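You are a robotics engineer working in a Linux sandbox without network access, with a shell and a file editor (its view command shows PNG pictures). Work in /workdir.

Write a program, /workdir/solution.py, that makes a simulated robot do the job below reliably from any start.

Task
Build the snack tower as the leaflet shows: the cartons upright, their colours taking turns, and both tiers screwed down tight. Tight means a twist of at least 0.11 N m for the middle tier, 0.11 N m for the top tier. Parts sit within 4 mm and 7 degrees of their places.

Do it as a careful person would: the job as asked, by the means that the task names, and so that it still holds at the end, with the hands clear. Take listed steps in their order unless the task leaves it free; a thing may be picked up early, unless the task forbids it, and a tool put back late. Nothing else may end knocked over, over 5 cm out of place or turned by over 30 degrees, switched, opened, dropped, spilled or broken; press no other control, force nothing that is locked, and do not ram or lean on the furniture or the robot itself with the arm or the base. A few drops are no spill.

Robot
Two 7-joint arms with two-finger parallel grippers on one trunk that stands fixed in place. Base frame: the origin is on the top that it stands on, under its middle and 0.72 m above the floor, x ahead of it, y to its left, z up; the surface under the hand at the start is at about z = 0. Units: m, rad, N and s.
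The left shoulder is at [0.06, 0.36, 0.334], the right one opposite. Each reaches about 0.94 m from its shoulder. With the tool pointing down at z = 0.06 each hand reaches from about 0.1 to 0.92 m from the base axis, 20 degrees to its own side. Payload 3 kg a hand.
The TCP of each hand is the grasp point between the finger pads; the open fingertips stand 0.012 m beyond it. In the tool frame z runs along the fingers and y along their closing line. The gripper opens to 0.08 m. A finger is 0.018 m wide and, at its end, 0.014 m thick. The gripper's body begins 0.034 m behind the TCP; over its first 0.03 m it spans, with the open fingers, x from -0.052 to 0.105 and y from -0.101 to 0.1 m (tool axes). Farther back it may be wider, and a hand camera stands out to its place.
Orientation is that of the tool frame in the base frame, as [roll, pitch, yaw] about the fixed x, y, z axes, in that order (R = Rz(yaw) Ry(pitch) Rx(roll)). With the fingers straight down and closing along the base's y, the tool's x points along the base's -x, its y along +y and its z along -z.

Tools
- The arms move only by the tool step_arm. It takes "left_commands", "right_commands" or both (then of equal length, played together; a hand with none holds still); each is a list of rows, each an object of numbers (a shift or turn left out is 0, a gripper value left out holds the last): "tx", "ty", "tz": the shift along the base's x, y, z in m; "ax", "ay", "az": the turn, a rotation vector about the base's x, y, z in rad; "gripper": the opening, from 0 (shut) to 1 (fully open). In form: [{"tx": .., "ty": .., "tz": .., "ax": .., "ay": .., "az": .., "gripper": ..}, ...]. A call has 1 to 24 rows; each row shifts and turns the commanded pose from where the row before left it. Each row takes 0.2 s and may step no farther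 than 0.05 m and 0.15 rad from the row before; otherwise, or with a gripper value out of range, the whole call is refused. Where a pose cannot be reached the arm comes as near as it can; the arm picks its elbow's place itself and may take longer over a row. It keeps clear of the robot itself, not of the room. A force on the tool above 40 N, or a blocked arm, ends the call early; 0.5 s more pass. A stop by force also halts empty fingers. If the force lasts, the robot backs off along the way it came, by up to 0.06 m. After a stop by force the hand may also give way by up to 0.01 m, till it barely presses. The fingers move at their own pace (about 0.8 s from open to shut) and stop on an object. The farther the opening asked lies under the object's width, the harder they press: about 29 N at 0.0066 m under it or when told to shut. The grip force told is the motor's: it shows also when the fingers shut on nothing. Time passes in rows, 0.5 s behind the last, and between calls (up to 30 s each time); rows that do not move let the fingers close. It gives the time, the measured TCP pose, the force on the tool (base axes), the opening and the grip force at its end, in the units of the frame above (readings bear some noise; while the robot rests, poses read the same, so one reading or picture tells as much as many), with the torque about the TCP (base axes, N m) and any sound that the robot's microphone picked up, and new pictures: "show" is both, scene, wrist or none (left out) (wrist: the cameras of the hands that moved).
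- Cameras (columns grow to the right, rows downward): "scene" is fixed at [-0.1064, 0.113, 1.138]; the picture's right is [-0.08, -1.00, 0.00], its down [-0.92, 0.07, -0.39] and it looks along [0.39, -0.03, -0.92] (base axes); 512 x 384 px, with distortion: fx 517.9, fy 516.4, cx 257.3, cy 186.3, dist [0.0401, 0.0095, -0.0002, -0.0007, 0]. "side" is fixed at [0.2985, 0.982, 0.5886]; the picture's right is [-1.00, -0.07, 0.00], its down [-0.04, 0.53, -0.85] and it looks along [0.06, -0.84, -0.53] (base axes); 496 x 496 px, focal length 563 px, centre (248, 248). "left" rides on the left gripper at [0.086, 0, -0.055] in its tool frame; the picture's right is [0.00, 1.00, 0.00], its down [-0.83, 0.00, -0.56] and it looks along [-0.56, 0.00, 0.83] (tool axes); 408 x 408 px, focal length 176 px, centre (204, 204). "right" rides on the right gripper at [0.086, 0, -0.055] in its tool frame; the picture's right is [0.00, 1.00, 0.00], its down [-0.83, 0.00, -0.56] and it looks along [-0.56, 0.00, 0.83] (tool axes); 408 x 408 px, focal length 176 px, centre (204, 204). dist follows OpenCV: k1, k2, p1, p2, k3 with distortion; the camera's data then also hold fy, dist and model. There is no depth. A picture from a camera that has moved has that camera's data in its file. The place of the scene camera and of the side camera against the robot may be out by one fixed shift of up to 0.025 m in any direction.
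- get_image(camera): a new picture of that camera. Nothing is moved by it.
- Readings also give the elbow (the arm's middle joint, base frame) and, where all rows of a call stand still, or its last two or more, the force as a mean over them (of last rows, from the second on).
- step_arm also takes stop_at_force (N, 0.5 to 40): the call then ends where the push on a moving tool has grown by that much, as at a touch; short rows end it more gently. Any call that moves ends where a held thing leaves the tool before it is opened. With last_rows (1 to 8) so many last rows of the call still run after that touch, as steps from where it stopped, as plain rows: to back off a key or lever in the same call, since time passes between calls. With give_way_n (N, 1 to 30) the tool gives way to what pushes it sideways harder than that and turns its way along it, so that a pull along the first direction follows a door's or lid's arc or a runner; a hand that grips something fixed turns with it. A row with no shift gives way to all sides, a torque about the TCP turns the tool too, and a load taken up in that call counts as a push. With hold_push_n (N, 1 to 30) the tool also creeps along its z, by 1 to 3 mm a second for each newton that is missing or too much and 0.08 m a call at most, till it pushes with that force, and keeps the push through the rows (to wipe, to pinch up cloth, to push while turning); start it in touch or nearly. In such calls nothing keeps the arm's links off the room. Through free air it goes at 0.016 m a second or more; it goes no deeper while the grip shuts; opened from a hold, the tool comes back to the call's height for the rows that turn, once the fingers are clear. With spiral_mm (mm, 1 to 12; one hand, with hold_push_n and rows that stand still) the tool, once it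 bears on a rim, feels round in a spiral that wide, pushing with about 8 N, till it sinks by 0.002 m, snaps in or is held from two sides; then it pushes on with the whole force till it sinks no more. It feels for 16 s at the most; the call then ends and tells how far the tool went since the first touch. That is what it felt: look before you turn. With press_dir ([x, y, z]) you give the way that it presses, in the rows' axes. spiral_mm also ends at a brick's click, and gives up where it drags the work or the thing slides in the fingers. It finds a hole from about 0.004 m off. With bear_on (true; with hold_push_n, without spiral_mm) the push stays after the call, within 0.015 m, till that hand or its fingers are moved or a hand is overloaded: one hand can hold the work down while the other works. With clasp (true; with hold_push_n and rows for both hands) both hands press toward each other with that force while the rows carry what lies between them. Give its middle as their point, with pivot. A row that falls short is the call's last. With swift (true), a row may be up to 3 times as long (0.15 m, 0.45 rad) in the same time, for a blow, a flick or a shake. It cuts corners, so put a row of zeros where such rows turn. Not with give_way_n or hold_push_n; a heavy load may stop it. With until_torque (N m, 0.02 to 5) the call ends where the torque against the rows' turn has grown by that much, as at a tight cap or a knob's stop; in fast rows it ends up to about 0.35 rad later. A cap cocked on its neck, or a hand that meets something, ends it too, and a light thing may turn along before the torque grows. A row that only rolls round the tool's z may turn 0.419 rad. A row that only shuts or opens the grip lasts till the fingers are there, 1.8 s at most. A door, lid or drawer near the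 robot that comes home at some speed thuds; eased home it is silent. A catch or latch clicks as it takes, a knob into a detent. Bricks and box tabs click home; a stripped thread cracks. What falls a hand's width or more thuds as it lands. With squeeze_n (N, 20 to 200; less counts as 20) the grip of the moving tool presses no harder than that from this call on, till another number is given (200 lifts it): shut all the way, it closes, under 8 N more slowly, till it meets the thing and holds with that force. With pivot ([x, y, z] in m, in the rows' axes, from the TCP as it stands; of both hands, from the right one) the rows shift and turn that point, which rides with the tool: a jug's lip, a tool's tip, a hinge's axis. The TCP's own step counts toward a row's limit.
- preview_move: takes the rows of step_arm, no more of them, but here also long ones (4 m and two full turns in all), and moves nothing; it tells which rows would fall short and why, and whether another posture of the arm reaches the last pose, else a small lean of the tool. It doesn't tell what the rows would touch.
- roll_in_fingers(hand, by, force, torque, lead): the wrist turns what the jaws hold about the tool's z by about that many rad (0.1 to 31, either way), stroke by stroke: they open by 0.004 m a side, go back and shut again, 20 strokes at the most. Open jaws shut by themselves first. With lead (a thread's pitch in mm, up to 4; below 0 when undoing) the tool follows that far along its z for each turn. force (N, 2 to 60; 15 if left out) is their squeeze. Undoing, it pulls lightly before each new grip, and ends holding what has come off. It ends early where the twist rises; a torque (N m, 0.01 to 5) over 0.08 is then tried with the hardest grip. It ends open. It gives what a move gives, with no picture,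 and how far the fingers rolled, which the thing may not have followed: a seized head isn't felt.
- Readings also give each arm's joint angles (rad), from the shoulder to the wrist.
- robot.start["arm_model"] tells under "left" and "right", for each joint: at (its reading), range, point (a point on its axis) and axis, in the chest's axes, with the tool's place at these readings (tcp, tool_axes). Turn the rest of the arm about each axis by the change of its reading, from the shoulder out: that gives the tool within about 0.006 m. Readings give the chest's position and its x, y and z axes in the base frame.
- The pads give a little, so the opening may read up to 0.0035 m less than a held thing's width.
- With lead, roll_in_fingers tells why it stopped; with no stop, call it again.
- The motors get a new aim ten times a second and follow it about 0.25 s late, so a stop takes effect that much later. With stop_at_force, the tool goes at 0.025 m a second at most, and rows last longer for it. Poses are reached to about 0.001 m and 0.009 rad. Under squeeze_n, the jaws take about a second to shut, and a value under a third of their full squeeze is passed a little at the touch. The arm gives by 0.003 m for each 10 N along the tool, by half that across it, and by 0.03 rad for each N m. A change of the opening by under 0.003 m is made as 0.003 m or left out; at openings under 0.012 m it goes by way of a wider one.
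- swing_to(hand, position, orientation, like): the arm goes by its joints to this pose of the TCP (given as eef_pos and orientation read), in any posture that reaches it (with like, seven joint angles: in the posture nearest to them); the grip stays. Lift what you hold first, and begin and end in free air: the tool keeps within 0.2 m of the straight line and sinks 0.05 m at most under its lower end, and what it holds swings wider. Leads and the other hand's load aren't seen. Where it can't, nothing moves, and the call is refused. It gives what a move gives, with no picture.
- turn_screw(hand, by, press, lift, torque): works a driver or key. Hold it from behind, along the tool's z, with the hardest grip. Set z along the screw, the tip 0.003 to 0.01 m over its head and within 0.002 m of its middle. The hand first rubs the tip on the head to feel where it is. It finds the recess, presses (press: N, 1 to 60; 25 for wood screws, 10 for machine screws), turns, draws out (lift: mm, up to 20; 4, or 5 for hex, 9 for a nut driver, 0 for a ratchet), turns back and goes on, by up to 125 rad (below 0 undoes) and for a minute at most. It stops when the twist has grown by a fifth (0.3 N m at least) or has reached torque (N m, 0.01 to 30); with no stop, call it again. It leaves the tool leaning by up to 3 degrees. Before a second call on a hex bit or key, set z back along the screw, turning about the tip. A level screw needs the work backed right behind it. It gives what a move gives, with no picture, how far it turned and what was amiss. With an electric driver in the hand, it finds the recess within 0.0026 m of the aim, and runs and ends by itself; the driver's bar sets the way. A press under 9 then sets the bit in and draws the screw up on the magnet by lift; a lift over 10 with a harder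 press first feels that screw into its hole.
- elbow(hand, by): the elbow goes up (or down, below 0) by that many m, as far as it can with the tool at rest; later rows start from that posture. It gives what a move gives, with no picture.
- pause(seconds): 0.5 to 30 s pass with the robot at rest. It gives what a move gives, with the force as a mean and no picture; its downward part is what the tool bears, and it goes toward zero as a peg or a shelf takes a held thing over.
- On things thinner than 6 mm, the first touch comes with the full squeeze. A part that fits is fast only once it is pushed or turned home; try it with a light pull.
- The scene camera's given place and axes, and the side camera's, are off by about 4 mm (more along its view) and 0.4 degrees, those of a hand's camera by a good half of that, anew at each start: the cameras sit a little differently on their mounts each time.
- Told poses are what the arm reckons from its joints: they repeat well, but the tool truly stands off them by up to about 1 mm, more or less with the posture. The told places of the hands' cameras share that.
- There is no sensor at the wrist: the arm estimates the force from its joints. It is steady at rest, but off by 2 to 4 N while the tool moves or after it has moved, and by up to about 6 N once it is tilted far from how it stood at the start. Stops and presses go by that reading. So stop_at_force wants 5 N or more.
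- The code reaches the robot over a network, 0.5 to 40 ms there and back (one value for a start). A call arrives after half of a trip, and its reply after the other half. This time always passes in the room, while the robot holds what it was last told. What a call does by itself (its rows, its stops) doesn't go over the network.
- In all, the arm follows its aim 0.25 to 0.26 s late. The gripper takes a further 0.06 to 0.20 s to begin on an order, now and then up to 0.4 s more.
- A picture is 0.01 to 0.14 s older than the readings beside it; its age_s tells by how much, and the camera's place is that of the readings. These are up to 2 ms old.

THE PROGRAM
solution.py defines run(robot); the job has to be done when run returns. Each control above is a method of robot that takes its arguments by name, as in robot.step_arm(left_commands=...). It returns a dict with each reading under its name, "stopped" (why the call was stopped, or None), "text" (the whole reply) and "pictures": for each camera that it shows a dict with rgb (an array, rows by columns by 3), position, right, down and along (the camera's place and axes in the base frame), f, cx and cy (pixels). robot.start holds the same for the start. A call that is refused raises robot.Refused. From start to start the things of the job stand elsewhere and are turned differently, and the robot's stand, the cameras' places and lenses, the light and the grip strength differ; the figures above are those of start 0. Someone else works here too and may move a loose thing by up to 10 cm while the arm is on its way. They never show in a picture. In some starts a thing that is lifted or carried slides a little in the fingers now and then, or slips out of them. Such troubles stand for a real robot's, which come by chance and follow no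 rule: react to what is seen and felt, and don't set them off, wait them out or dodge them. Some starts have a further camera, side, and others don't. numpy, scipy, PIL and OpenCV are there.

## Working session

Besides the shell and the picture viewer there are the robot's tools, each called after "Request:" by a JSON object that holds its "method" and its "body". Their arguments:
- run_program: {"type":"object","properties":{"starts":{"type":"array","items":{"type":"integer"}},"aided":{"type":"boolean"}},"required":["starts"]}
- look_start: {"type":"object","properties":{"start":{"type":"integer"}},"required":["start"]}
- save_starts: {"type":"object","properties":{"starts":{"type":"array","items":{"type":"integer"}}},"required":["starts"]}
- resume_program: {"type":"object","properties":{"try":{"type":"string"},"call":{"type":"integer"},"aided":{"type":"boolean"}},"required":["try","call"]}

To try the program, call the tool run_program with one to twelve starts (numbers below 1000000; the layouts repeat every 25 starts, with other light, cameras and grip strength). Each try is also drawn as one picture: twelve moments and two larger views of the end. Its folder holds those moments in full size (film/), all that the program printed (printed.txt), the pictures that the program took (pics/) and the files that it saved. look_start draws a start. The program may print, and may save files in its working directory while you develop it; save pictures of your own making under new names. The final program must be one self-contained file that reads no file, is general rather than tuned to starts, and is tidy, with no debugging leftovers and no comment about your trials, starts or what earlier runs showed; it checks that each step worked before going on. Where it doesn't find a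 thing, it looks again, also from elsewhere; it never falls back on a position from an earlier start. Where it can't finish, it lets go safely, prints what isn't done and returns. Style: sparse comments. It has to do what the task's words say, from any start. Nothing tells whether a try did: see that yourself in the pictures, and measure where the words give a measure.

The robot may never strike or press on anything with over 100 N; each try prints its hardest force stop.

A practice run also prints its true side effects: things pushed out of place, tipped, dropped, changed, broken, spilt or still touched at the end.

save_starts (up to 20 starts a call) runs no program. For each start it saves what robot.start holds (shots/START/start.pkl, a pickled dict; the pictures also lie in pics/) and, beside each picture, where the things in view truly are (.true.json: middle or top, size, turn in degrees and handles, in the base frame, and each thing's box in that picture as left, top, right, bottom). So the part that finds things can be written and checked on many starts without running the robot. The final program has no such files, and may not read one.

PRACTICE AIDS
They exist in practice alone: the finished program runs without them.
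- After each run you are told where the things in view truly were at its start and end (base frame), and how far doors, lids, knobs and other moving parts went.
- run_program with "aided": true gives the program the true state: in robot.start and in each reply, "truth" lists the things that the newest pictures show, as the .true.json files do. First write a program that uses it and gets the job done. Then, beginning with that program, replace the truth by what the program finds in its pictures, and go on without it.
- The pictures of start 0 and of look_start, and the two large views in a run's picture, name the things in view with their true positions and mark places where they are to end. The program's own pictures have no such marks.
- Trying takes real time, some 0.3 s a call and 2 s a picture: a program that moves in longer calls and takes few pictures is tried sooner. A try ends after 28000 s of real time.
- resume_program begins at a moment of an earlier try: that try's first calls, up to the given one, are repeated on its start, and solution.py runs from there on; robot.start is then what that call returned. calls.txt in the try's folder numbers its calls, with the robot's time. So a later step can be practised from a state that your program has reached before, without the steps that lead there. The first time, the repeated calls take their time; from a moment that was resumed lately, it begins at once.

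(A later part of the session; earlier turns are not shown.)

```bash
cd /workdir && paste <(grep -h "GRIP\|CRASH" runs/015_start14/out.txt | cut -c6-) <(grep -h "GRIP\|CRASH" runs/015_start8/out.txt | cut -d'|' -f2)
```

```text
8 0 | 8.2 2.1 1.5 42.4 q 0.71 k 0.70	 7.5 2.7 1.5 24.8 q 0.44 k 0.68
10 0 | 8.9 1.9 1.5 41.8 q 0.71 k 0.72	 9.3 2.7 1.5 25.4 q 0.43 k 0.68
12 0 | 11.6 1.7 1.5 42.5 q 0.71 k 0.72	 11.7 2.7 1.5 25.5 q 0.45 k 0.68
14 0 | 13.5 1.7 1.5 41.8 q 0.72 k 0.70	 13.5 2.4 1.5 25.1 q 0.52 k 0.68
16 0 | 15.6 1.7 1.5 42.6 q 0.72 k 0.70	 15.6 2.7 1.5 25.0 q 0.46 k 0.68
18 0 | 17.5 1.7 1.5 41.9 q 0.72 k 0.70	 17.7 2.4 1.5 24.9 q 0.42 k 0.68
20 0 | 19.6 1.7 1.5 41.7 q 0.72 k 0.72	 19.5 2.4 1.5 25.1 q 0.49 k 0.68
22 0 | 21.5 1.9 1.5 41.8 q 0.67 k 0.70	 21.6 2.4 1.5 25.1 q 0.45 k 0.68
24 0 | 23.6 1.7 1.5 41.8 q 0.68 k 0.70	 23.7 2.7 1.5 25.0 q 0.49 k 0.68
26 0 | 25.5 1.7 1.5 42.0 q 0.67 k 0.70	 25.5 2.7 1.5 24.3 q 0.39 k 0.68
30 0 | 29.5 1.7 1.5 42.0 q 0.68 k 0.70	 29.7 2.7 1.5 24.9 q 0.43 k 0.68
40 0 | 39.5 2.1 1.5 41.9 q 0.69 k 0.72	 39.6 2.4 1.5 25.3 q 0.34 k 0.68
50 0 | 50.2 1.7 1.5 41.9 q 0.71 k 0.70	 50.4 2.7 1.5 24.8 q 0.41 k 0.68
18 2 | 17.5 3.0 2.7 6.5 q 0.77 k 0.82	 17.7 3.3 3.3 5.2 q 0.64 k 0.92
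18 2.4 | 17.7 3.2 2.9 6.0 q 0.77 k 0.86	 18.3 3.6 3.3 2.3 q 0.63 k 0.94
18 2.8 | 17.9 3.6 2.5 40.8 q 0.77 k 0.88	 18.3 3.6 3.6 2.0 q 0.65 k 0.94
18 3.2 | 18.1 4.0 4.0 0.1 q 0.82 k 1.00	 18.6 3.6 3.6 1.9 q 0.69 k 0.98
18 3.6 | 17.9 4.0 4.0 0.0 q 0.79 k 1.00	 17.7 3.6 3.6 1.1 q 0.64 k 1.00
18 4 | 17.9 3.6 3.6 0.0 q 0.80 k 1.00	 17.7 3.6 3.6 0.7 q 0.68 k 0.98
18 4.5 | 17.7 3.6 3.6 0.6 q 0.82 k 1.00	 17.7 5.4 5.4 0.0 q 0.64 k 1.00
9 2 | 9.3 2.3 2.5 3.4 q 0.66 k 0.72	 8.4 3.3 3.0 2.9 q 0.63 k 0.88
9 2.4 | 8.7 3.2 3.0 5.8 q 0.78 k 0.88	 8.1 3.3 3.3 3.9 q 0.61 k 0.92
9 2.8 | 9.9 3.0 2.9 4.8 q 0.79 k 0.84	 8.7 3.6 3.3 1.9 q 0.62 k 0.96
9 3.2 | 9.7 3.6 3.6 0.8 q 0.81 k 1.00	 9.0 3.6 3.6 0.0 q 0.68 k 1.00
9 3.6 | 9.3 4.4 4.4 0.1 q 0.82 k 1.00	 9.3 3.6 3.6 1.6 q 0.68 k 0.98
9 4 | 8.7 3.6 3.6 1.0 q 0.81 k 1.00	 9.0 3.6 3.6 0.1 q 0.66 k 0.98
9 4.5 | 9.3 4.6 4.6 0.2 q 0.81 k 1.00	 9.3 4.5 4.5 0.1 q 0.64 k 0.98
```

```bash
cd /workdir && ls && wc -l src/*
```

```text
ba.py
ba33.pkl
ba33b.pkl
build.py
dev.py
ed.py
explib.py
hooks.py
lg.sh
mkexp.py
mock.py
mon.txt
o1.txt
o2.txt
pics
runs
shots
solution.py
src
start0
t1.py
t2.py
th.py
tk.py
tka.sh
tp.py
tpa.sh
tprev.py
util.py
v
worlds
  228 src/s1_geom.py
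  137 src/s2_models.py
  166 src/s3_vision.py
  277 src/s4_find.py
  114 src/s5_arm.py
  285 src/s6_plan.py
  318 src/s7_scene.py
   85 src/s8_robot.py
  332 src/s9_job.py
 1942 total
```

```bash
cd /workdir && cat src/s8_robot.py src/s7_scene.py
```

```text
# ---------------------------------------------------------------- driving the robot

class Setback(Exception):
    """A step went otherwise than planned; the job goes on from what is seen next."""


class Arms:
    def __init__(self, robot):
        self.robot, self.reading = robot, dict(robot.start)
        self.bias = {hand: np.zeros(6) for hand in HANDS}
        self.skew = {hand: np.eye(4) for hand in HANDS}

    def call(self, name, **arguments):
        try:
            reply = getattr(self.robot, name)(**arguments)
        except self.robot.Refused as refusal:
            raise Setback(f'{name} was refused: {refusal}') from None
        self.reading.update(reply)
        return reply.get('stopped')

    def q(self, hand):
        return np.array(self.reading[f'{hand}_joint angles'])

    def width(self, hand):
        return self.reading[f'{hand}_width']

    def told(self, hand):
        roll, pitch, yaw = self.reading[f'{hand}_orientation']
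        return at(*self.reading[f'{hand}_eef_pos']) @ rz(yaw) @ ry(pitch) @ rx(roll)

    def tool(self, hand):
        """The tool's pose as its camera's data have it."""
        return nudged(self.told(hand), self.bias[hand])

    def picture(self, hand):
        self.call('get_image', camera=hand)
        picture, other = self.reading['pictures'][hand], OTHER[hand]
        blockers = join(moved(grown(hand_solids(self.width(hand))[:6], 0.002), self.tool(hand)), *FOOT.values(),
                        arm_solids(other, self.q(other)[None], hand_solids(self.width(other)))[0])
        view = View(picture, blockers, self.skew[hand])
        self.bias[hand] = offset(view.tool, self.told(hand))
        return picture, view

    def step(self, goals, shift, spin=0.1, **options):
        """Straight moves of one hand or both in rows of at most that size; tells why they stopped, if they did."""
        ways = {hand: offset(goal, self.tool(hand)) for hand, goal in goals.items()}
        count = max(int(max(norm(way[:3]) / shift, norm(way[3:]) / spin)) + 1 for way in ways.values())
        for left in range(count, 0, -24):
            rows = {f'{hand}_commands': [row(way / count)] * min(left, 24) for hand, way in ways.items()}
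            if stopped := self.call('step_arm', **rows, **options):
                return stopped
        return None

    def feel(self, hand, start, goal, force=6.0):
        """Gets onto the line between two poses and creeps along it till its end or a touch; gives the way left."""
        way, direction = offset(goal, self.tool(hand)), unit(pos(goal - start))
        along = np.r_[direction * (way[:3] @ direction), 0, 0, 0]
        count = int(np.clip(norm(along) / 0.0028 + 1, 1, 22))
        rows = [row((way - along) / 2)] * 2 + [row(along / count)] * count
        self.call('step_arm', **{f'{hand}_commands': rows}, stop_at_force=force)
        return pos(goal - self.tool(hand)) @ direction

    def grip(self, hand, width):
        if width == 0 or abs(width - self.width(hand)) > 0.001:
            self.call('step_arm', **{f'{hand}_commands': [{'gripper': float(np.clip(width / 0.08, 0, 1))}]}, squeeze_n=20)

    def swing(self, hand, q):
        """Goes to a posture by the joints, in pieces whose paths stay near a straight line."""
        start = self.q(hand)
        path = pos(tool_at(hand, np.linspace(start, q, 13)))
        if norm(path - np.linspace(path[0], path[-1], 13)).max() > 0.15 or path[:, 2].min() < path[::12, 2].min() - 0.035:
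            self.swing(hand, (start + q) / 2)
            return self.swing(hand, q)
        T = nudged(tool_at(hand, q), -self.bias[hand])
        angles = np.arctan2(T[2, 1], T[2, 2]), -np.arcsin(np.clip(T[2, 0], -1, 1)), heading(T)
        stopped = self.call('swing_to', hand=hand, position=pos(T).tolist(), orientation=list(map(float, angles)), like=q.tolist())
        if stopped or norm(pos(T - self.told(hand))) > 0.01:
            raise Setback(f'a swing fell short: {stopped}')
        return None


def row(step):
    return dict(zip(('tx', 'ty', 'tz', 'ax', 'ay', 'az'), map(float, step)))


# ---------------------------------------------------------------- the scene and what to do next

COUNTS = {'base': 1, 'hoop': 1, 'middle': 1, 'top': 1, 'holder': 1, 'parts board': 1, 'carton board': 1,
          'side table': 1, 'leaflet': 1, 'teal': 3, 'red': 3, 'pink': 2, 'yellow': 2, 'lollipop': 3}
# The parts of a step, what carries them, their seats on it, and how far above a seat they enter and are let go.
Step = namedtuple('Step', 'kinds carrier seats entry release')
STEPS = (Step(('red', 'teal'), 'base', raised(BASE_POCKETS, BIG[2] / 2), POCKET_DEPTH, 0.0),
         Step(('hoop',), 'base', around(6) @ at(z=0.032) @ rz(np.pi), 0.076, 0.067),
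         Step(('middle',), 'base', at(z=[BASE_SEAT]), SCREW, 0.0045),
         Step(('pink', 'yellow'), 'middle', raised(MIDDLE_POCKETS, SMALL[2] / 2), POCKET_DEPTH, 0.0),
         Step(('top',), 'middle', at(z=[MIDDLE_SEAT]), SCREW, 0.0045),
         Step(('lollipop',), 'top', raised(HOLES, STICK - HOLE_DEPTH), HOLE_DEPTH, 0.007))
STEP_OF = {kind: step for step in STEPS for kind in step.kinds}
TIERS = ('middle', 'top')
FLOORS = {'base': 0.0, 'middle': BASE_SEAT, 'top': BASE_SEAT + MIDDLE_SEAT}
PICK_PLAY, PUT_PLAY = (0.003, 0.008), (0.0025, 0.0045)


def merged(things):
    """One shape of several things, in the frame of the first."""
    shape, edges, count = Shape(things[0].shape.solids), [], 0
    for thing in things:
        T, e = inv(things[0].T) @ thing.T, thing.shape.edges.copy()
        e['p'], e['owner'] = apply(T, e['p']), e['owner'] + count
        for name in ('tangent', 'a', 'b'):
            e[name] = e[name] @ axes(T).T
        edges.append(e)
        count += len(thing.shape.solids)
    shape.solids, shape.edges = moved(solids_of(things), inv(things[0].T)), np.concatenate(edges)
    shape.radius = norm(shape.edges['p']).max() + HEAD
    return shape


class Scene:
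    def __init__(self):
        self.things, self.mishaps = [], []

    def of(self, *kinds):
        return [thing for thing in self.things if thing.kind in kinds]

    def tower(self):
        return self.of('base') + [thing for thing in self.things if thing.seated]

    def loose(self, kinds=STEP_OF):
        return [thing for thing in self.of(*kinds) if not thing.seated and not thing.doubted]

    def missing(self):
        counts = {kind: count - sum(not thing.doubted for thing in self.of(kind)) for kind, count in COUNTS.items()}
        return {kind: count for kind, count in counts.items() if count}

    def unseated(self, kind):
        return COUNTS[kind] - sum(thing.seated for thing in self.of(kind))

    def step(self):
        return next((step for step in STEPS if any(map(self.unseated, step.kinds))), None)

    def solids(self, *without):
        return solids_of([thing for thing in self.things if thing not in without and not thing.doubted])

    def left_edge(self):
        if self.of('side table'):
            return self.of('side table')[0].T[1, 3]
        ys = [thing.T[1, 3] for thing in self.things]
        return (max(ys) + min(ys) + TABLE_WIDTH) / 2

    def obstacles(self, *without):
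        return join(room_solids(self.left_edge()), solids_of([thing for thing in self.things if thing not in without]))

    def ground(self, points):
        height = np.zeros(points.shape[:-1])
        for board in self.of('parts board', 'carton board'):
            local = np.abs((points - pos(board.T)) @ axes(board.T))
            height[(local < board.shape.solids['half'][0])[..., :2].all(-1)] = BOARD
        return height

    # Keeping up with the pictures

    def find_missing(self, views, held=None):
        if 'base' in self.missing() and len(self.tower()) > 1:
            self.find_tower(views, outline_matches('base', views, join(), 0, [0], count=1)[0] @ around(60))
        for kind, wanted in self.missing().items():
            if kind in CARTONS or kind == 'lollipop':
                found = find_painted(kind, wanted, views, self.solids())
            else:
                found = [(find_round if kind in STEP_OF or kind == 'base' else find_straight)(kind, views, self.solids())]
            for thing in found:
                if thing.quality > (0.45 if thing.shape.radius < 0.15 else 0.25):
                    stale = sorted((old for old in self.of(kind) if old.doubted), key=lambda old: norm(pos(old.T - thing.T)))
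                    for old in stale[:1]:
                        thing.times_set_aside = old.times_set_aside
                        thing.false_alarms = (old.false_alarms + 1) * (norm(pos(old.T - thing.T)) < 0.005)
                    self.things = [old for old in self.things if old not in stale[:1]] + [thing]
        for thing in [thing for kind in STEP_OF for thing in self.loose([kind]) if thing is not held]:
            self.read_print(thing)
            self.try_seat(thing)

    def read_print(self, thing):
        if thing.kind in CARTONS:
            evidence = print_evidence(thing, thing.views, self.solids(thing)) + thing.right_way_up
            thing.T, thing.right_way_up = thing.T @ ry(np.pi * (evidence < 0)), min(abs(evidence), 0.15)

    def find_tower(self, views, guesses):
        tower = self.tower()
        shape, others = merged(tower), self.solids(*tower)
        views = best_views(views, pos(guesses[0]), 3)
        T = max((fit_pose(shape, T, views, others, (4, 2), weight=LEVEL) for T in guesses), key=lambda fit: fit[1])[0]
        T, quality = fit_pose(shape, T, views, others, weight=LEVEL)
        if quality > 0.45:
            self.shift_tower(level(T) @ inv(tower[0].T))
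            for thing in tower:
                thing.doubted, thing.views = False, list(views)

    def shift_tower(self, by):
        for thing in self.tower():
            thing.T = by @ thing.T

    def check(self, view, *without):
        """Doubts the things that a new view should show but doesn't."""
        for thing in self.things:
            if thing in without or thing.shape.radius > 0.15 or norm(pos(thing.T - view.T)) > 0.38:
                continue
            others = self.solids(thing)
            if len(open_edges(view, thing.shape, thing.T, others, 9999)['p']) > 0.2 * len(thing.shape.edges):
                quality = fit_pose(thing.shape, thing.T, [view], others, (4, 2), weight=spread_of(0.001, 0.03))[1]
                thing.false_alarms += thing.doubted and quality >= 0.55
                thing.doubted = quality < (0.55 if thing.doubted else 0.3 / 2 ** thing.false_alarms)
                thing.views = thing.views[-5:] + [view] * (quality > 0.45)

    def refine(self, thing, view=None):
        """Fits a thing to its views, to the latest alone if it has shifted since the others."""
        def fit(views, windows):
            if thing in self.tower():
                prior = raised(thing.T, FLOORS[thing.kind] - thing.T[2, 3])
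                return fit_pose(thing.shape, thing.T, views, others, windows, prior, LEVEL)
            main = thing.solids[:1]
            gap = main['T'][0, 2, 3] - extent(main, UP[None, None])[0, 0] - self.ground(pos(thing.T)[None])[0]
            gap = min([gap] + [off[2] for off in pos(thing.T - self.free_seats(thing.kind)) if norm(off) < 0.008], key=abs)
            weight = spread_of((0.02, 0.02, 0.0005), 0.05) if abs(gap) < 0.0035 else spread_of(0.005, 0.1)
            return fit_pose(thing.shape, thing.T, views, others, windows, raised(thing.T, -gap * (abs(gap) < 0.0035)), weight)

        others = self.solids(thing)
        if view:
            T, quality = fit([view], (7, 4, 2.5, 1.5))
            thing.doubted = quality < 0.4
            if thing.doubted:
                return
            shifted = norm(offset(T, thing.T)[:3]) > 0.0025 or norm(offset(T, thing.T)[3:]) > 0.08
            thing.views = [old for old in thing.views if old is not view and not shifted][-3:] + [view]
            self.set_pose(thing, T)
        T, thing.quality = fit(thing.views, (2.5, 1.5, 1.5))
        self.set_pose(thing, T)
        if thing.kind == 'hoop':
            thing.T = with_best_heading(thing)

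    def set_pose(self, thing, T):
        if thing in self.tower():
            self.shift_tower(level(T) @ inv(thing.T))
        else:
            thing.T = level(T) if thing.kind not in CARTONS and lean(T) < 2 * DEG else T

    # Seats

    def carrier(self, kind):
        return self.of(STEP_OF[kind].carrier)[0]

    def free_seats(self, kind):
        """The seats that a kind of part may take next: colours take turns, and the bow goes before a red carton."""
        step = STEP_OF.get(kind)
        if not step or not any(thing.kind == step.carrier for thing in self.tower()):
            return np.zeros((0, 4, 4))
        seats = self.carrier(kind).T @ step.seats
        free = np.ones(len(seats), bool)
        for thing in self.tower():
            apart = np.arange(len(seats)) - norm(pos(seats @ at(y=-0.06 * (kind == 'hoop')) - thing.T)).argmin()
            if thing.kind in step.kinds:
                free &= (apart != 0) & ((kind not in CARTONS) | (apart % 2 == (thing.kind != kind)))
            if (kind, thing.kind) == ('hoop', 'red'):
                free &= apart % 2 == 0
        return seats[free]

    def try_seat(self, thing):
        for seat in self.free_seats(thing.kind):
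            error = inv(seat) @ thing.T
            turned = thing.kind in CARTONS and abs(error[1, 0]) > 0.11
            high = error[2, 3] - 0.005 * (thing.kind in TIERS)
            if norm(pos(error)[:2]) < (0.007 if thing.kind == 'lollipop' else 0.0045) and -0.008 < high < 0.004:
                if lean(error) < (10 if thing.kind == 'lollipop' else 6) * DEG and not turned:
                    thing.seated, thing.T = True, seat @ rz(heading(error) * (thing.kind not in CARTONS))

    # Choosing a move

    def station(self, thing, grasps, poses, plays, costs=0.0, without=()):
        return Station(thing.kind, grasps, poses, self.obstacles(thing, *without), plays, costs, self.mishaps)

    def source(self, thing, T=None, without=()):
        T = thing.T if T is None else T
        if thing.kind == 'lollipop':
            return self.station(thing, lollipop_grasps(T), T[None], PICK_PLAY, without=without)
        return self.station(thing, GRASPS[thing.kind], alike(thing.kind, T), PICK_PLAY, without=without)

    def grasp_cost(self, thing, T=None, without=(), most=7):
        source = self.source(thing, T, without)
        move = best_move(thing, source, source, most)
        return move.cost if move else np.inf

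    def to_seat(self, thing, source, most=np.inf):
        seats = self.free_seats(thing.kind)
        seats = seats[clearance(moved(thing.shape.solids, seats), self.solids(thing, *self.tower())) > 0.001]
        if STEP_OF[thing.kind] is not self.step() or not len(seats):
            return None
        G = source.grasps['T']
        # A part's foot has to show in the hand's camera, and a tier to turn about the tool's axis.
        costs = 2 * np.maximum(G[:, 2, 0], 0) + np.where(G[:, 2, 0] > (0.1 if thing.kind == 'lollipop' else 0.6), np.inf, 0)
        if thing.kind in TIERS:
            costs = np.where(G[:, 2, 2] < -0.997, 0, np.inf)
        poses = alike(thing.kind, raised(seats, STEP_OF[thing.kind].release))
        move = best_move(thing, source, self.station(thing, source.grasps, poses, PUT_PLAY, costs), most)
        return move and move._replace(purpose='seat')

    def free_spots(self, thing, count=7):
        span = 0.05 if thing.kind == 'lollipop' else thing.shape.radius
        spots = np.stack(mesh(np.arange(0.22, 0.6, 0.02), self.left_edge() - np.arange(0.12, TABLE_WIDTH - 0.15, 0.02), [0]), 1)
        heights = self.ground(spots[:, None] + (span + 0.004) * around(12)[:, :3, 0])
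        spots = (spots + heights[:, :1] * UP)[np.ptp(heights, axis=1) == 0]
        others = self.obstacles(thing, *self.of('parts board', 'carton board', 'side table'))[1:]
        room = clearance(moved(drum(span, 0, 0.12), at(*spots.T)), others, 0.09)
        radius = np.min([norm((spots - pos(T))[:, :2]) for T in SHOULDER.values()], 0)
        costs = 15 * (0.09 - room) + norm(spots - pos(thing.T)) + 10 * np.maximum(0.33 - radius, 0)
        costs, chosen = costs + 50 * (room < 0.005), []
        for k in np.argsort(costs):
            if len(chosen) < count and (norm(spots[chosen] - spots[k]) > 0.09).all():
                chosen.append(k)
        return spots[chosen], np.where(costs < 50, costs, np.inf)[chosen]

    def rests(self, thing, grasps, upright=False):
        """A station of poses at free spots; lying ones cost more where the hand can't lean over their top end."""
        stances = [np.eye(4)]
        if thing.kind in CARTONS:
            stances += [] if upright else list(rx(np.pi / 2) @ around(4))
            stances = [raised(T, np.abs(T[2, :3]) @ CARTONS[thing.kind] / 2) for T in stances]
        if thing.kind == 'lollipop':
            stances = [at(0.02, 0, HEAD) @ ry(82.2 * DEG) @ rz(np.arctan2(thing.T[2, 1], -thing.T[2, 0]))]
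        spots, costs = self.free_spots(thing)
        poses = (at(*spots.T)[:, None, None] @ around(12)[:, None] @ np.array(stances)).reshape(-1, 4, 4)
        leaning = at(*pos(poses).T) @ rz(np.arctan2(poses[:, 1, 2], poses[:, 0, 2])) @ at(0.03, 0, 0.03) @ ry(0.8) @ DOWN
        hemmed_in = clearance(moved(join(SHUT_HAND[6:], ball((0, 0, -0.24), 0.1)), leaning), self.obstacles(thing)) < 0.003
        reach = np.min([np.abs(norm(pos(leaning @ inv(FLANGE) - T)) - 0.5) for T in SHOULDER.values()], 0)
        costs = np.repeat(costs, 12 * len(stances)) + (lean(poses) > 1) * (3 + 4 * hemmed_in + 15 * np.maximum(reach - 0.1, 0))
        return self.station(thing, grasps, poses, PUT_PLAY, costs[:, None])

    def aside(self, thing, source):
        """A move to a free spot, if possible to one from which the thing can go on toward its seat."""
        target, moves = self.rests(thing, source.grasps), []
        while len(moves) < 6 and (move := best_move(thing, source, target)):
            onward = self.source(thing, move.end.T)
            if STEP_OF[thing.kind] is not self.step() or self.to_seat(thing, onward, 4.5):
                return move
            moves.append((move, onward))
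            target.ban(move.end.T)
        for move, onward in moves:
            if best_move(thing, onward, self.rests(thing, onward.grasps, upright=True)):
                return move
        return moves[0][0] if moves else None

    def push(self, thing):
        """A straight push with shut fingers to where the thing is easier to grasp."""
        best, lengths = Move(thing, None, None, 20), np.arange(1, 21) * 0.01
        for way in rz(np.arctan2(thing.T[1, 2], thing.T[0, 2])) @ around(24):
            poses = at(*(lengths[:, None] * way[:3, 0]).T) @ thing.T
            room = clearance(moved(thing.shape.solids[:1], raised(poses, 0.002)), self.obstacles(thing))
            stops = [k for k in (2, 4, 7, 11, 15, 19) if (room > -np.minimum(0.05 * lengths, 0.003) - 0.001)[:k + 1].all()]
            pushers = pusher_poses(thing, way, self.ground(pos(thing.T)[None])[0]) if stops else []
            source = len(pushers) and self.station(thing, pushers, thing.T[None], PUSH_PLAY)
            if not source or not best_move(thing, source, source):
                continue
            for k in stops:
                move = best_move(thing, source, self.station(thing, pushers, poses[k:k + 1], PUSH_PLAY), best.cost - 15 * lengths[k])
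                if move and source.spaces[HANDS.index(move.end.hand)].line(move.start.q, move.end.tool, SHUT_HAND) is not None:
                    cost = move.cost + 15 * lengths[k]
                    open_air = clearance(ball(pos(raised(poses[k], 0.1)), 0)[None], source.solids, 0.1)[0]
                    cost += min(self.grasp_cost(thing, poses[k], most=min(7, best.cost - cost)), 13 - 60 * open_air)
                    best = min(best, move._replace(cost=cost, purpose='push'), key=lambda move: move.cost)
        return best if best.start else None

    def burden(self, thing):
        """How much of the other loose things lies or leans on this one."""
        others = [other for other in self.loose() if other is not thing]
        covered = clearance(moved(thing.shape.solids, raised(thing.T, np.array([0.01, 0.03]))), solids_of(others)).min() < -0.003
        slanted = [other for other in others if other.kind in CARTONS and np.abs(other.T[2, :3]).max() < 0.99]
        return 9 * covered + 2 * (clearance(thing.solids[None], solids_of(slanted))[0] < 0.003)

    def next_move(self):
        due = sorted(self.loose(self.step().kinds), key=self.burden)
        sources = {thing: self.source(thing) for thing in due}
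        moves = [self.to_seat(thing, sources[thing]) for thing in due]
        best = min(filter(None, moves), default=None,
                   key=lambda move: move.cost + self.burden(move.thing) - 1.5 * (lean(move.thing.T) > 0.5))
        if best and best.cost + self.burden(best.thing) < 6.5:
            return best
        for thing in due:
            if self.burden(thing) < 9 and np.isfinite(self.grasp_cost(thing)) and thing.times_set_aside < 2:
                if move := self.aside(thing, sources[thing]):
                    return move
        return best or next(filter(None, map(self.make_room, due)), None)

    def make_room(self, thing):
        """A move that frees a thing: of a neighbour if those are what is in the way, else a push."""
        hemmed_in = self.burden(thing) >= 9 or not np.isfinite(self.grasp_cost(thing))
        around_it = thing.solids if hemmed_in else solids_of(self.tower())
        near = {other: clearance(around_it[None], other.solids, 0.1)[0] for other in self.loose() if other is not thing}
        near = [other for other in sorted(near, key=near.get) if near[other] < 0.1 and other.times_set_aside < 3]
        if np.isfinite(self.grasp_cost(thing, without=near)):
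            for other in sorted(near, key=lambda other: np.isinf(self.grasp_cost(thing, without=[other]))):
                if move := self.aside(other, self.source(other)):
                    return move
        return (self.push(thing) if hemmed_in else None) or self.aside(thing, self.source(thing))
```

```bash
cd /workdir && cat src/s9_job.py
```

```text
# ---------------------------------------------------------------- the job

# Places over the table (x, y, z, yaw and tilt in degrees) from which both hands take their first look.
SURVEY = {'left': [(0.36, 0.52, 0.25, -25, 15), (0.48, 0.45, 0.27, -100, 15), (0.46, 0.27, 0.27, -170, 8),
                   (0.38, 0.33, 0.25, -85, 25), (0.32, 0.17, 0.25, 0, 17), (0.45, 0.10, 0.27, 70, 17)],
          'right': [(0.33, -0.02, 0.25, 20, 15), (0.46, -0.10, 0.27, 95, 15), (0.45, -0.22, 0.27, 165, 5),
                    (0.42, -0.28, 0.27, 90, 0), (0.39, -0.30, 0.25, 5, 17), (0.36, -0.31, 0.23, -60, 25)]}
# How freely things other than cartons turn about the tool's axes between the pads.
SWAY = {'lollipop': 0.2, 'hoop': (0.012, 0.08, 0.03), 'middle': (0.02, 0.1, 0.2), 'top': (0.02, 0.1, 0.2)}
# The hoop's way over the cartons, far side first: its middle's shift from the hand, its rise and its dip.
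HOOKING = ((0.018, 0.033, 14), (0.018, 0.004, 14), (-0.001, 0.008, 14), (-0.003, 0.0, 2.5), (-0.0005, -0.003, 2.5))
THREAD_TURN, TWIST = 6 * np.pi, 0.3


class Job:
    def __init__(self, robot):
        self.arms, self.scene = Arms(robot), Scene()
        self.hand, self.aim = 'right', None
        self.held = self.hold = self.settled_hold = self.grasp = None
        self.misses = 0

    # Moving

    def carried(self, hand):
        load = moved(self.held.shape.solids, self.hold) if self.held else join()
        return join(hand_at(np.eye(4), self.arms.width(hand)), load)

    def travel(self, hand, q):
        if hand != self.hand:
            self.travel(self.hand, np.r_[PARKED[:6], np.clip(self.arms.q(self.hand)[6], -1.8, 0.3)])
            self.hand = hand
        space = Space(hand, self.scene.obstacles(self.held), self.arms.q(OTHER[hand]))
        way = space.route(self.arms.q(hand), q, self.carried(hand))
        if way is None:
            raise Setback('no free way')
        for via in way:
            self.arms.swing(hand, via)

    def swing_near(self, visit, T):
        path = follow(self.hand, visit.q, T)
        if path is None:
            raise Setback('out of reach')
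        self.arms.swing(self.hand, path[-1])

    def let_go(self, visit):
        self.arms.grip(self.hand, visit.opening)
        self.held = None
        self.arms.step({self.hand: self.arms.tool(self.hand) @ visit.back}, 0.012)
        self.arms.swing(self.hand, np.r_[visit.empty_hover[:6], visit.empty_hover[6] + self.arms.q(self.hand)[6] - visit.q[6]]
                        if visit.kind in TIERS else visit.empty_hover)

    # Looking

    def survey(self):
        shots = {hand: [] for hand in HANDS}
        for places in zip(*SURVEY.values()):
            goals = [at(x, y, z) @ rz(yaw * DEG) @ ry(tilt * DEG) @ DOWN for x, y, z, yaw, tilt in places]
            self.arms.step(dict(zip(SURVEY, goals)), 0.08, 0.25, swift=True)
            for hand in HANDS:
                shots[hand].append(self.arms.picture(hand))
        views = {hand: [view for _, view in shots[hand]] for hand in HANDS}
        every = views['left'] + views['right']
        for hand in HANDS:
            self.calibrate(hand, camera_skew([picture for picture, _ in shots[hand]], self.arms.width(hand)), views[hand])
        self.scene.find_missing(every)
        small = [thing for thing in self.scene.things if thing.shape.radius < 0.15]
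        for hand in HANDS * 2:
            self.calibrate(hand, inv(MOUNT) @ camera_twist(small, views[hand]) @ MOUNT @ self.arms.skew[hand], views[hand])
        for thing in small:
            if not thing.seated:
                self.scene.refine(thing)
        self.scene.things = [thing for thing in self.scene.things if thing.quality > 0.55 or thing not in small]
        self.scene.find_missing(every)
        self.travel('left', self.arms.q('left'))
        self.search(every, 6)

    def calibrate(self, hand, skew, views):
        self.arms.skew[hand] = skew
        for view in views:
            view.T = view.tool @ MOUNT @ skew

    def look(self, target=None):
        """Takes a picture, checks the scene against it and measures the held thing and a target."""
        view = self.arms.picture(self.hand)[1]
        if self.held:
            self.measure_hold(view)
            view.blockers = join(view.blockers, self.held.solids)
        if target:
            self.scene.refine(target, view)
        self.scene.check(view, self.held, target)
        return view

    def look_at(self, points, weights, views):
        hands = [self.hand] if self.held else [self.hand, OTHER[self.hand]]
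        found = best_outlook(self.scene.obstacles(self.held), {hand: self.carried(hand) for hand in hands}, points, weights, views)
        if found:
            self.travel(*found)
        return self.look()

    def search(self, views, most):
        """Looks from ever other places, first where things were last, till none is missing."""
        scene = self.scene
        table = np.stack(mesh(np.arange(0.12, 0.66, 0.06), scene.left_edge() - np.arange(0.03, TABLE_WIDTH, 0.06), [0.02]), 1)
        for _ in range(most):
            if not scene.missing():
                break
            lost = np.array([pos(raised(thing.T, 0.01)) for thing in scene.things if thing.doubted]).reshape(-1, 3)
            near = np.exp(-0.5 * (norm((table[:, None] - lost)[..., :2]) / 0.08) ** 2).sum(1)
            views = views + [self.look_at(np.vstack([table, lost]), np.r_[near + 0.01, np.full(len(lost), 5)], views)]
            if len(views) >= 3:
                scene.find_missing(views, self.held)
            if len(lost) and not any(thing.doubted for thing in scene.things):
                break
        scene.things = [thing for thing in scene.things if not thing.doubted or thing.seated or thing.kind not in STEP_OF]
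        for thing in scene.things:
            thing.doubted = False

    def measure_hold(self, view):
        """Finds how the thing sits in the fingers: as it did, unless the picture clearly shows it slid."""
        def fit(shape, T, shift, spin):
            to_base = np.kron(np.eye(2), axes(view.tool))
            weight = to_base @ spread_of((shift, 0.0005, shift), np.minimum(spin, sway)) @ to_base.T
            return fit_pose(shape, T, [view], others, (6, 4, 2.5, 1.5)[2 * (shift < 0.001):], T, weight) + (shape,)

        def best(fits):
            return max(fits, key=lambda found: found[1])

        thing, others, before = self.held, self.scene.solids(self.held), view.tool @ self.settled_hold
        sway = SWAY.get(thing.kind, (0.01, 0.1, 0.015))
        shapes = [thing.shape]
        if thing.kind == 'hoop':
            shapes = [squashed(thing.shape, inv(self.settled_hold), share) for share in np.linspace(0.68, 1, 17)]
        T, quality, shape = best(fit(shape, before, 0.0007, 0.02 + 0.1 * (thing.kind == 'lollipop')) for shape in shapes)
        guesses = [T, view.tool @ self.hold]
        if quality < 0.55:
            x, z, pitch = mesh([-0.006, 0, 0.006], [-0.006, 0, 0.006, 0.012], np.arange(-36, 37, 9) * DEG)
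            guesses += list(view.tool @ at(x, 0, z) @ ry(pitch) @ self.settled_hold)
        slid = best(fit(shape, guess, 0.003, 0.2) for guess in guesses)
        if slid[1] > max(quality + 0.1, 0.4):
            T, quality = slid[:2]
            self.settled_hold = inv(view.tool) @ T
        thing.T, thing.quality = T if quality > 0.25 else before, quality
        self.hold = inv(view.tool) @ thing.T
        if thing.kind == 'hoop' and quality < 0.25 and self.arms.width(self.hand) < 0.001:
            self.lose_held()
            raise Setback('the hoop is not in the hand')

    def lose_held(self):
        thing, self.held = self.held, None
        thing.T = placed(thing.T, pos(self.arms.tool(self.hand) @ self.hold) * (1, 1, 0) + 0.02 * UP)
        thing.doubted, thing.views, thing.right_way_up = True, [], 0.0

    # Handling

    def approach(self, thing, visit):
        """Brings the open fingers round a thing, looking twice on the way; gives the pose aimed at."""
        planned, self.aim = thing.T, (visit.hand, visit.tool)

        def aim():
            self.look(thing)
            change = offset(thing.T, planned)
            if any(other.doubted for other in self.scene.things) or norm(change[:3]) > 0.005 or norm(change[3:]) > 0.12:
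                raise Setback('things are not where they were')
            spin = rz(change[5] * (thing.kind in CARTONS))
            T = at(*pos(thing.T)) @ spin @ at(*-pos(planned)) @ visit.tool
            if clearance(hand_at(T[None], [visit.opening]), self.scene.obstacles(thing))[0] < 0:
                raise Setback('no room for the fingers')
            return T

        self.travel(visit.hand, visit.empty_hover)
        self.arms.grip(self.hand, visit.opening)
        self.swing_near(visit, aim() @ visit.back)
        T = aim()
        for _ in range(2):
            if self.arms.feel(self.hand, T @ visit.back, T) < 0.003:
                return T
        self.let_go(visit)
        thing.doubted = True
        raise Setback('the fingers met something')

    def pick(self, move):
        thing, visit = move.thing, move.start
        T = self.approach(thing, visit)
        self.arms.grip(self.hand, 0)
        if not -0.005 < self.arms.width(self.hand) - visit.grasp['width'] < 0.003:
            self.let_go(visit)
            thing.doubted = True
            raise Setback('the grasp missed')
        tool = self.arms.tool(self.hand)
        self.held, self.grasp, self.misses = thing, visit.grasp, 0
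        self.hold = self.settled_hold = at(*pos(inv(tool) @ T) * (1, 0, 1)) @ inv(visit.grasp['T'])
        if stopped := self.arms.step({self.hand: raised(tool, visit.lift)}, 0.01):
            raise Setback(stopped)
        self.arms.swing(self.hand, visit.laden_hover)
        self.look()

    def plan_put(self, seat=True):
        grasps = np.array([self.grasp, self.grasp])
        grasps['T'][0], grasps['cost'] = inv(self.hold), (0, 1)
        slid = offset(self.hold @ self.grasp['T'], np.eye(4))
        source = InHand(self.hand, grasps[:1 + (norm(slid[:3]) < 0.003 and norm(slid[3:]) < 0.1)])
        return seat and self.scene.to_seat(self.held, source, 7) or self.scene.aside(self.held, source)

    def put(self, move):
        thing, visit, step = move.thing, move.end, STEP_OF[move.thing.kind]
        carrier = self.scene.carrier(thing.kind) if move.purpose == 'seat' else None
        planned, self.aim = carrier and carrier.T, (visit.hand, visit.tool)
        trial = rz(2.4 * self.misses)[:3, 0] * 0.0005 * max(self.misses - 1, 0)

        def aim():
            self.look(carrier)
            goal = carrier.T @ inv(planned) @ visit.T if carrier else visit.T
            if thing.kind not in CARTONS:
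                goal = goal @ rz(heading(inv(goal) @ visit.tool @ self.hold))
            change = offset(goal @ inv(self.hold), visit.tool)
            if any(other.doubted for other in self.scene.things) or norm(change[:3]) > 0.007 or norm(change[3:]) > 0.15:
                raise Setback('things are not where they were')
            return at(*trial) @ raised(goal, 0.0007) @ inv(self.hold)

        self.travel(self.hand, visit.laden_hover)
        self.swing_near(visit, raised(aim(), visit.lift))
        entry = (step.entry - step.release if carrier else 0) + 0.005
        T = aim()
        if carrier and thing.kind == 'hoop':
            self.hook(T @ self.hold)
        elif not self.arms.step({self.hand: raised(T, entry)}, 0.006):
            self.arms.feel(self.hand, raised(T, entry), T)
        self.look()
        if thing.T[2, 3] - visit.T[2, 3] > 0.0045 or lean(inv(visit.T) @ thing.T) > 0.17:
            self.misses += 1
            if carrier or self.misses < 10:
                self.arms.step({self.hand: raised(T, visit.lift)}, 0.01)
                raise Setback('it did not go in')
        if carrier and thing.kind in TIERS:
            self.held, thing.seated = None, True
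            return self.screw(thing, visit)
        thing.T = raised(placed(thing.T, pos(T @ self.hold)), visit.T[2, 3] - (T @ self.hold)[2, 3] - (step.release if carrier else 0))
        thing.views, thing.times_set_aside = [], thing.times_set_aside + (not carrier)
        thing.T = level(thing.T) if carrier else thing.T
        self.let_go(visit)
        self.look(thing)
        if not thing.doubted:
            self.scene.try_seat(thing)

    def hook(self, goal):
        far = unit(pos(goal - goal @ inv(self.hold)) * (1, 1, 0))
        for shift, rise, dip in HOOKING:
            T = nudged(goal, np.r_[shift * far + rise * UP, dip * DEG * cross(UP, far)]) @ inv(self.hold)
            if self.arms.step({self.hand: T}, 0.005, 0.05, stop_at_force=8):
                break

    def screw(self, tier, visit):
        """Turns a gripped tier down in strokes till it resists with the full twist."""
        arms, hand = self.arms, self.hand
        first, last = np.sort(np.array([LOWEST[6], HIGHEST[6]]) * SENSE[hand][6]) + (0.3, -0.3)
        axis, turned, holds = pos(self.scene.carrier(tier.kind).T), 0.0, 0
        for _ in range(16):
            before = arms.q(hand)[6] * SENSE[hand][6]
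            if last - before < 0.5:
                tool = arms.tool(hand)
                arms.grip(hand, visit.grasp['width'] + 0.014)
                back = (before - first) // (np.pi / 6) * np.pi / 6
                arms.call('step_arm', **{f'{hand}_commands': [{'az': back / 13}] * 13})
                arms.step({hand: at(*axis[:2], tool[2, 3]) @ rz(heading(tool @ DOWN) + back) @ DOWN}, 0.01)
                arms.grip(hand, 0)
                before = arms.q(hand)[6] * SENSE[hand][6]
            brisk = turned < THREAD_TURN - 2.5
            arc = min(last - before, THREAD_TURN - 2 - turned if brisk else 2.4)
            count = int(arc / (0.4 if brisk else 0.11)) + 1
            stopped = arms.call('step_arm', **{f'{hand}_commands': [{'az': -arc / count}] * count}, hold_push_n=4, until_torque=TWIST)
            gained = arms.q(hand)[6] * SENSE[hand][6] - before
            turned, holds = turned + gained, holds + 1 if stopped else 0
            if holds >= 2:
                tier.tight = True
                break
        self.let_go(visit)
        self.settle_tier(tier)

    def settle_tier(self, tier):
        """Finds how a tier and the tower under it stand after the turning."""
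        view = self.arms.picture(self.hand)[1]
        tier.seated, tier.views = False, [view]
        tier.T = self.scene.carrier(tier.kind).T @ STEP_OF[tier.kind].seats[0]
        self.scene.find_tower([view], self.scene.of('base')[0].T @ rz(np.arange(-40, 11, 5) * DEG))
        for _ in range(2):
            tier.T = with_best_heading(tier)
            self.scene.refine(tier, view)
        self.scene.try_seat(tier)

    def push(self, move):
        T = self.approach(move.thing, move.start)
        way = pos(move.end.T - move.start.T)
        left = self.arms.feel(self.hand, T, at(*way + 0.004 * unit(way)) @ T, 10)
        move.thing.T, move.thing.doubted = at(*way - left * unit(way)) @ move.thing.T, True
        self.arms.step({self.hand: at(*-0.004 * unit(way)) @ self.arms.tool(self.hand)}, 0.01)
        self.let_go(move.end if left < norm(way) / 2 else move.start)

    def advance(self):
        """Does the next piece of work; tells whether there was any that could be done."""
        scene = self.scene
        if any(thing.doubted for thing in scene.things):
            self.search([], 9)
        if self.held:
            move = self.plan_put(seat=self.misses < 7)
            if move:
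                self.put(move)
            return bool(move)
        if scene.step() is None:
            return False
        if not scene.loose(scene.step().kinds):
            self.search([], 14)
        move = scene.step() and scene.next_move()
        if move:
            (self.push if move.purpose == 'push' else self.pick)(move)
        return bool(move)

    def build(self):
        self.survey()
        for _ in range(110):
            try:
                if not self.advance():
                    break
            except Setback as setback:
                self.scene.mishaps += [self.aim] if self.aim else []
                if self.held and ('left the tool' in str(setback) or self.arms.width(self.hand) < self.grasp['width'] - 0.008):
                    self.lose_held()


def run(robot):
    Job(robot).build()
```

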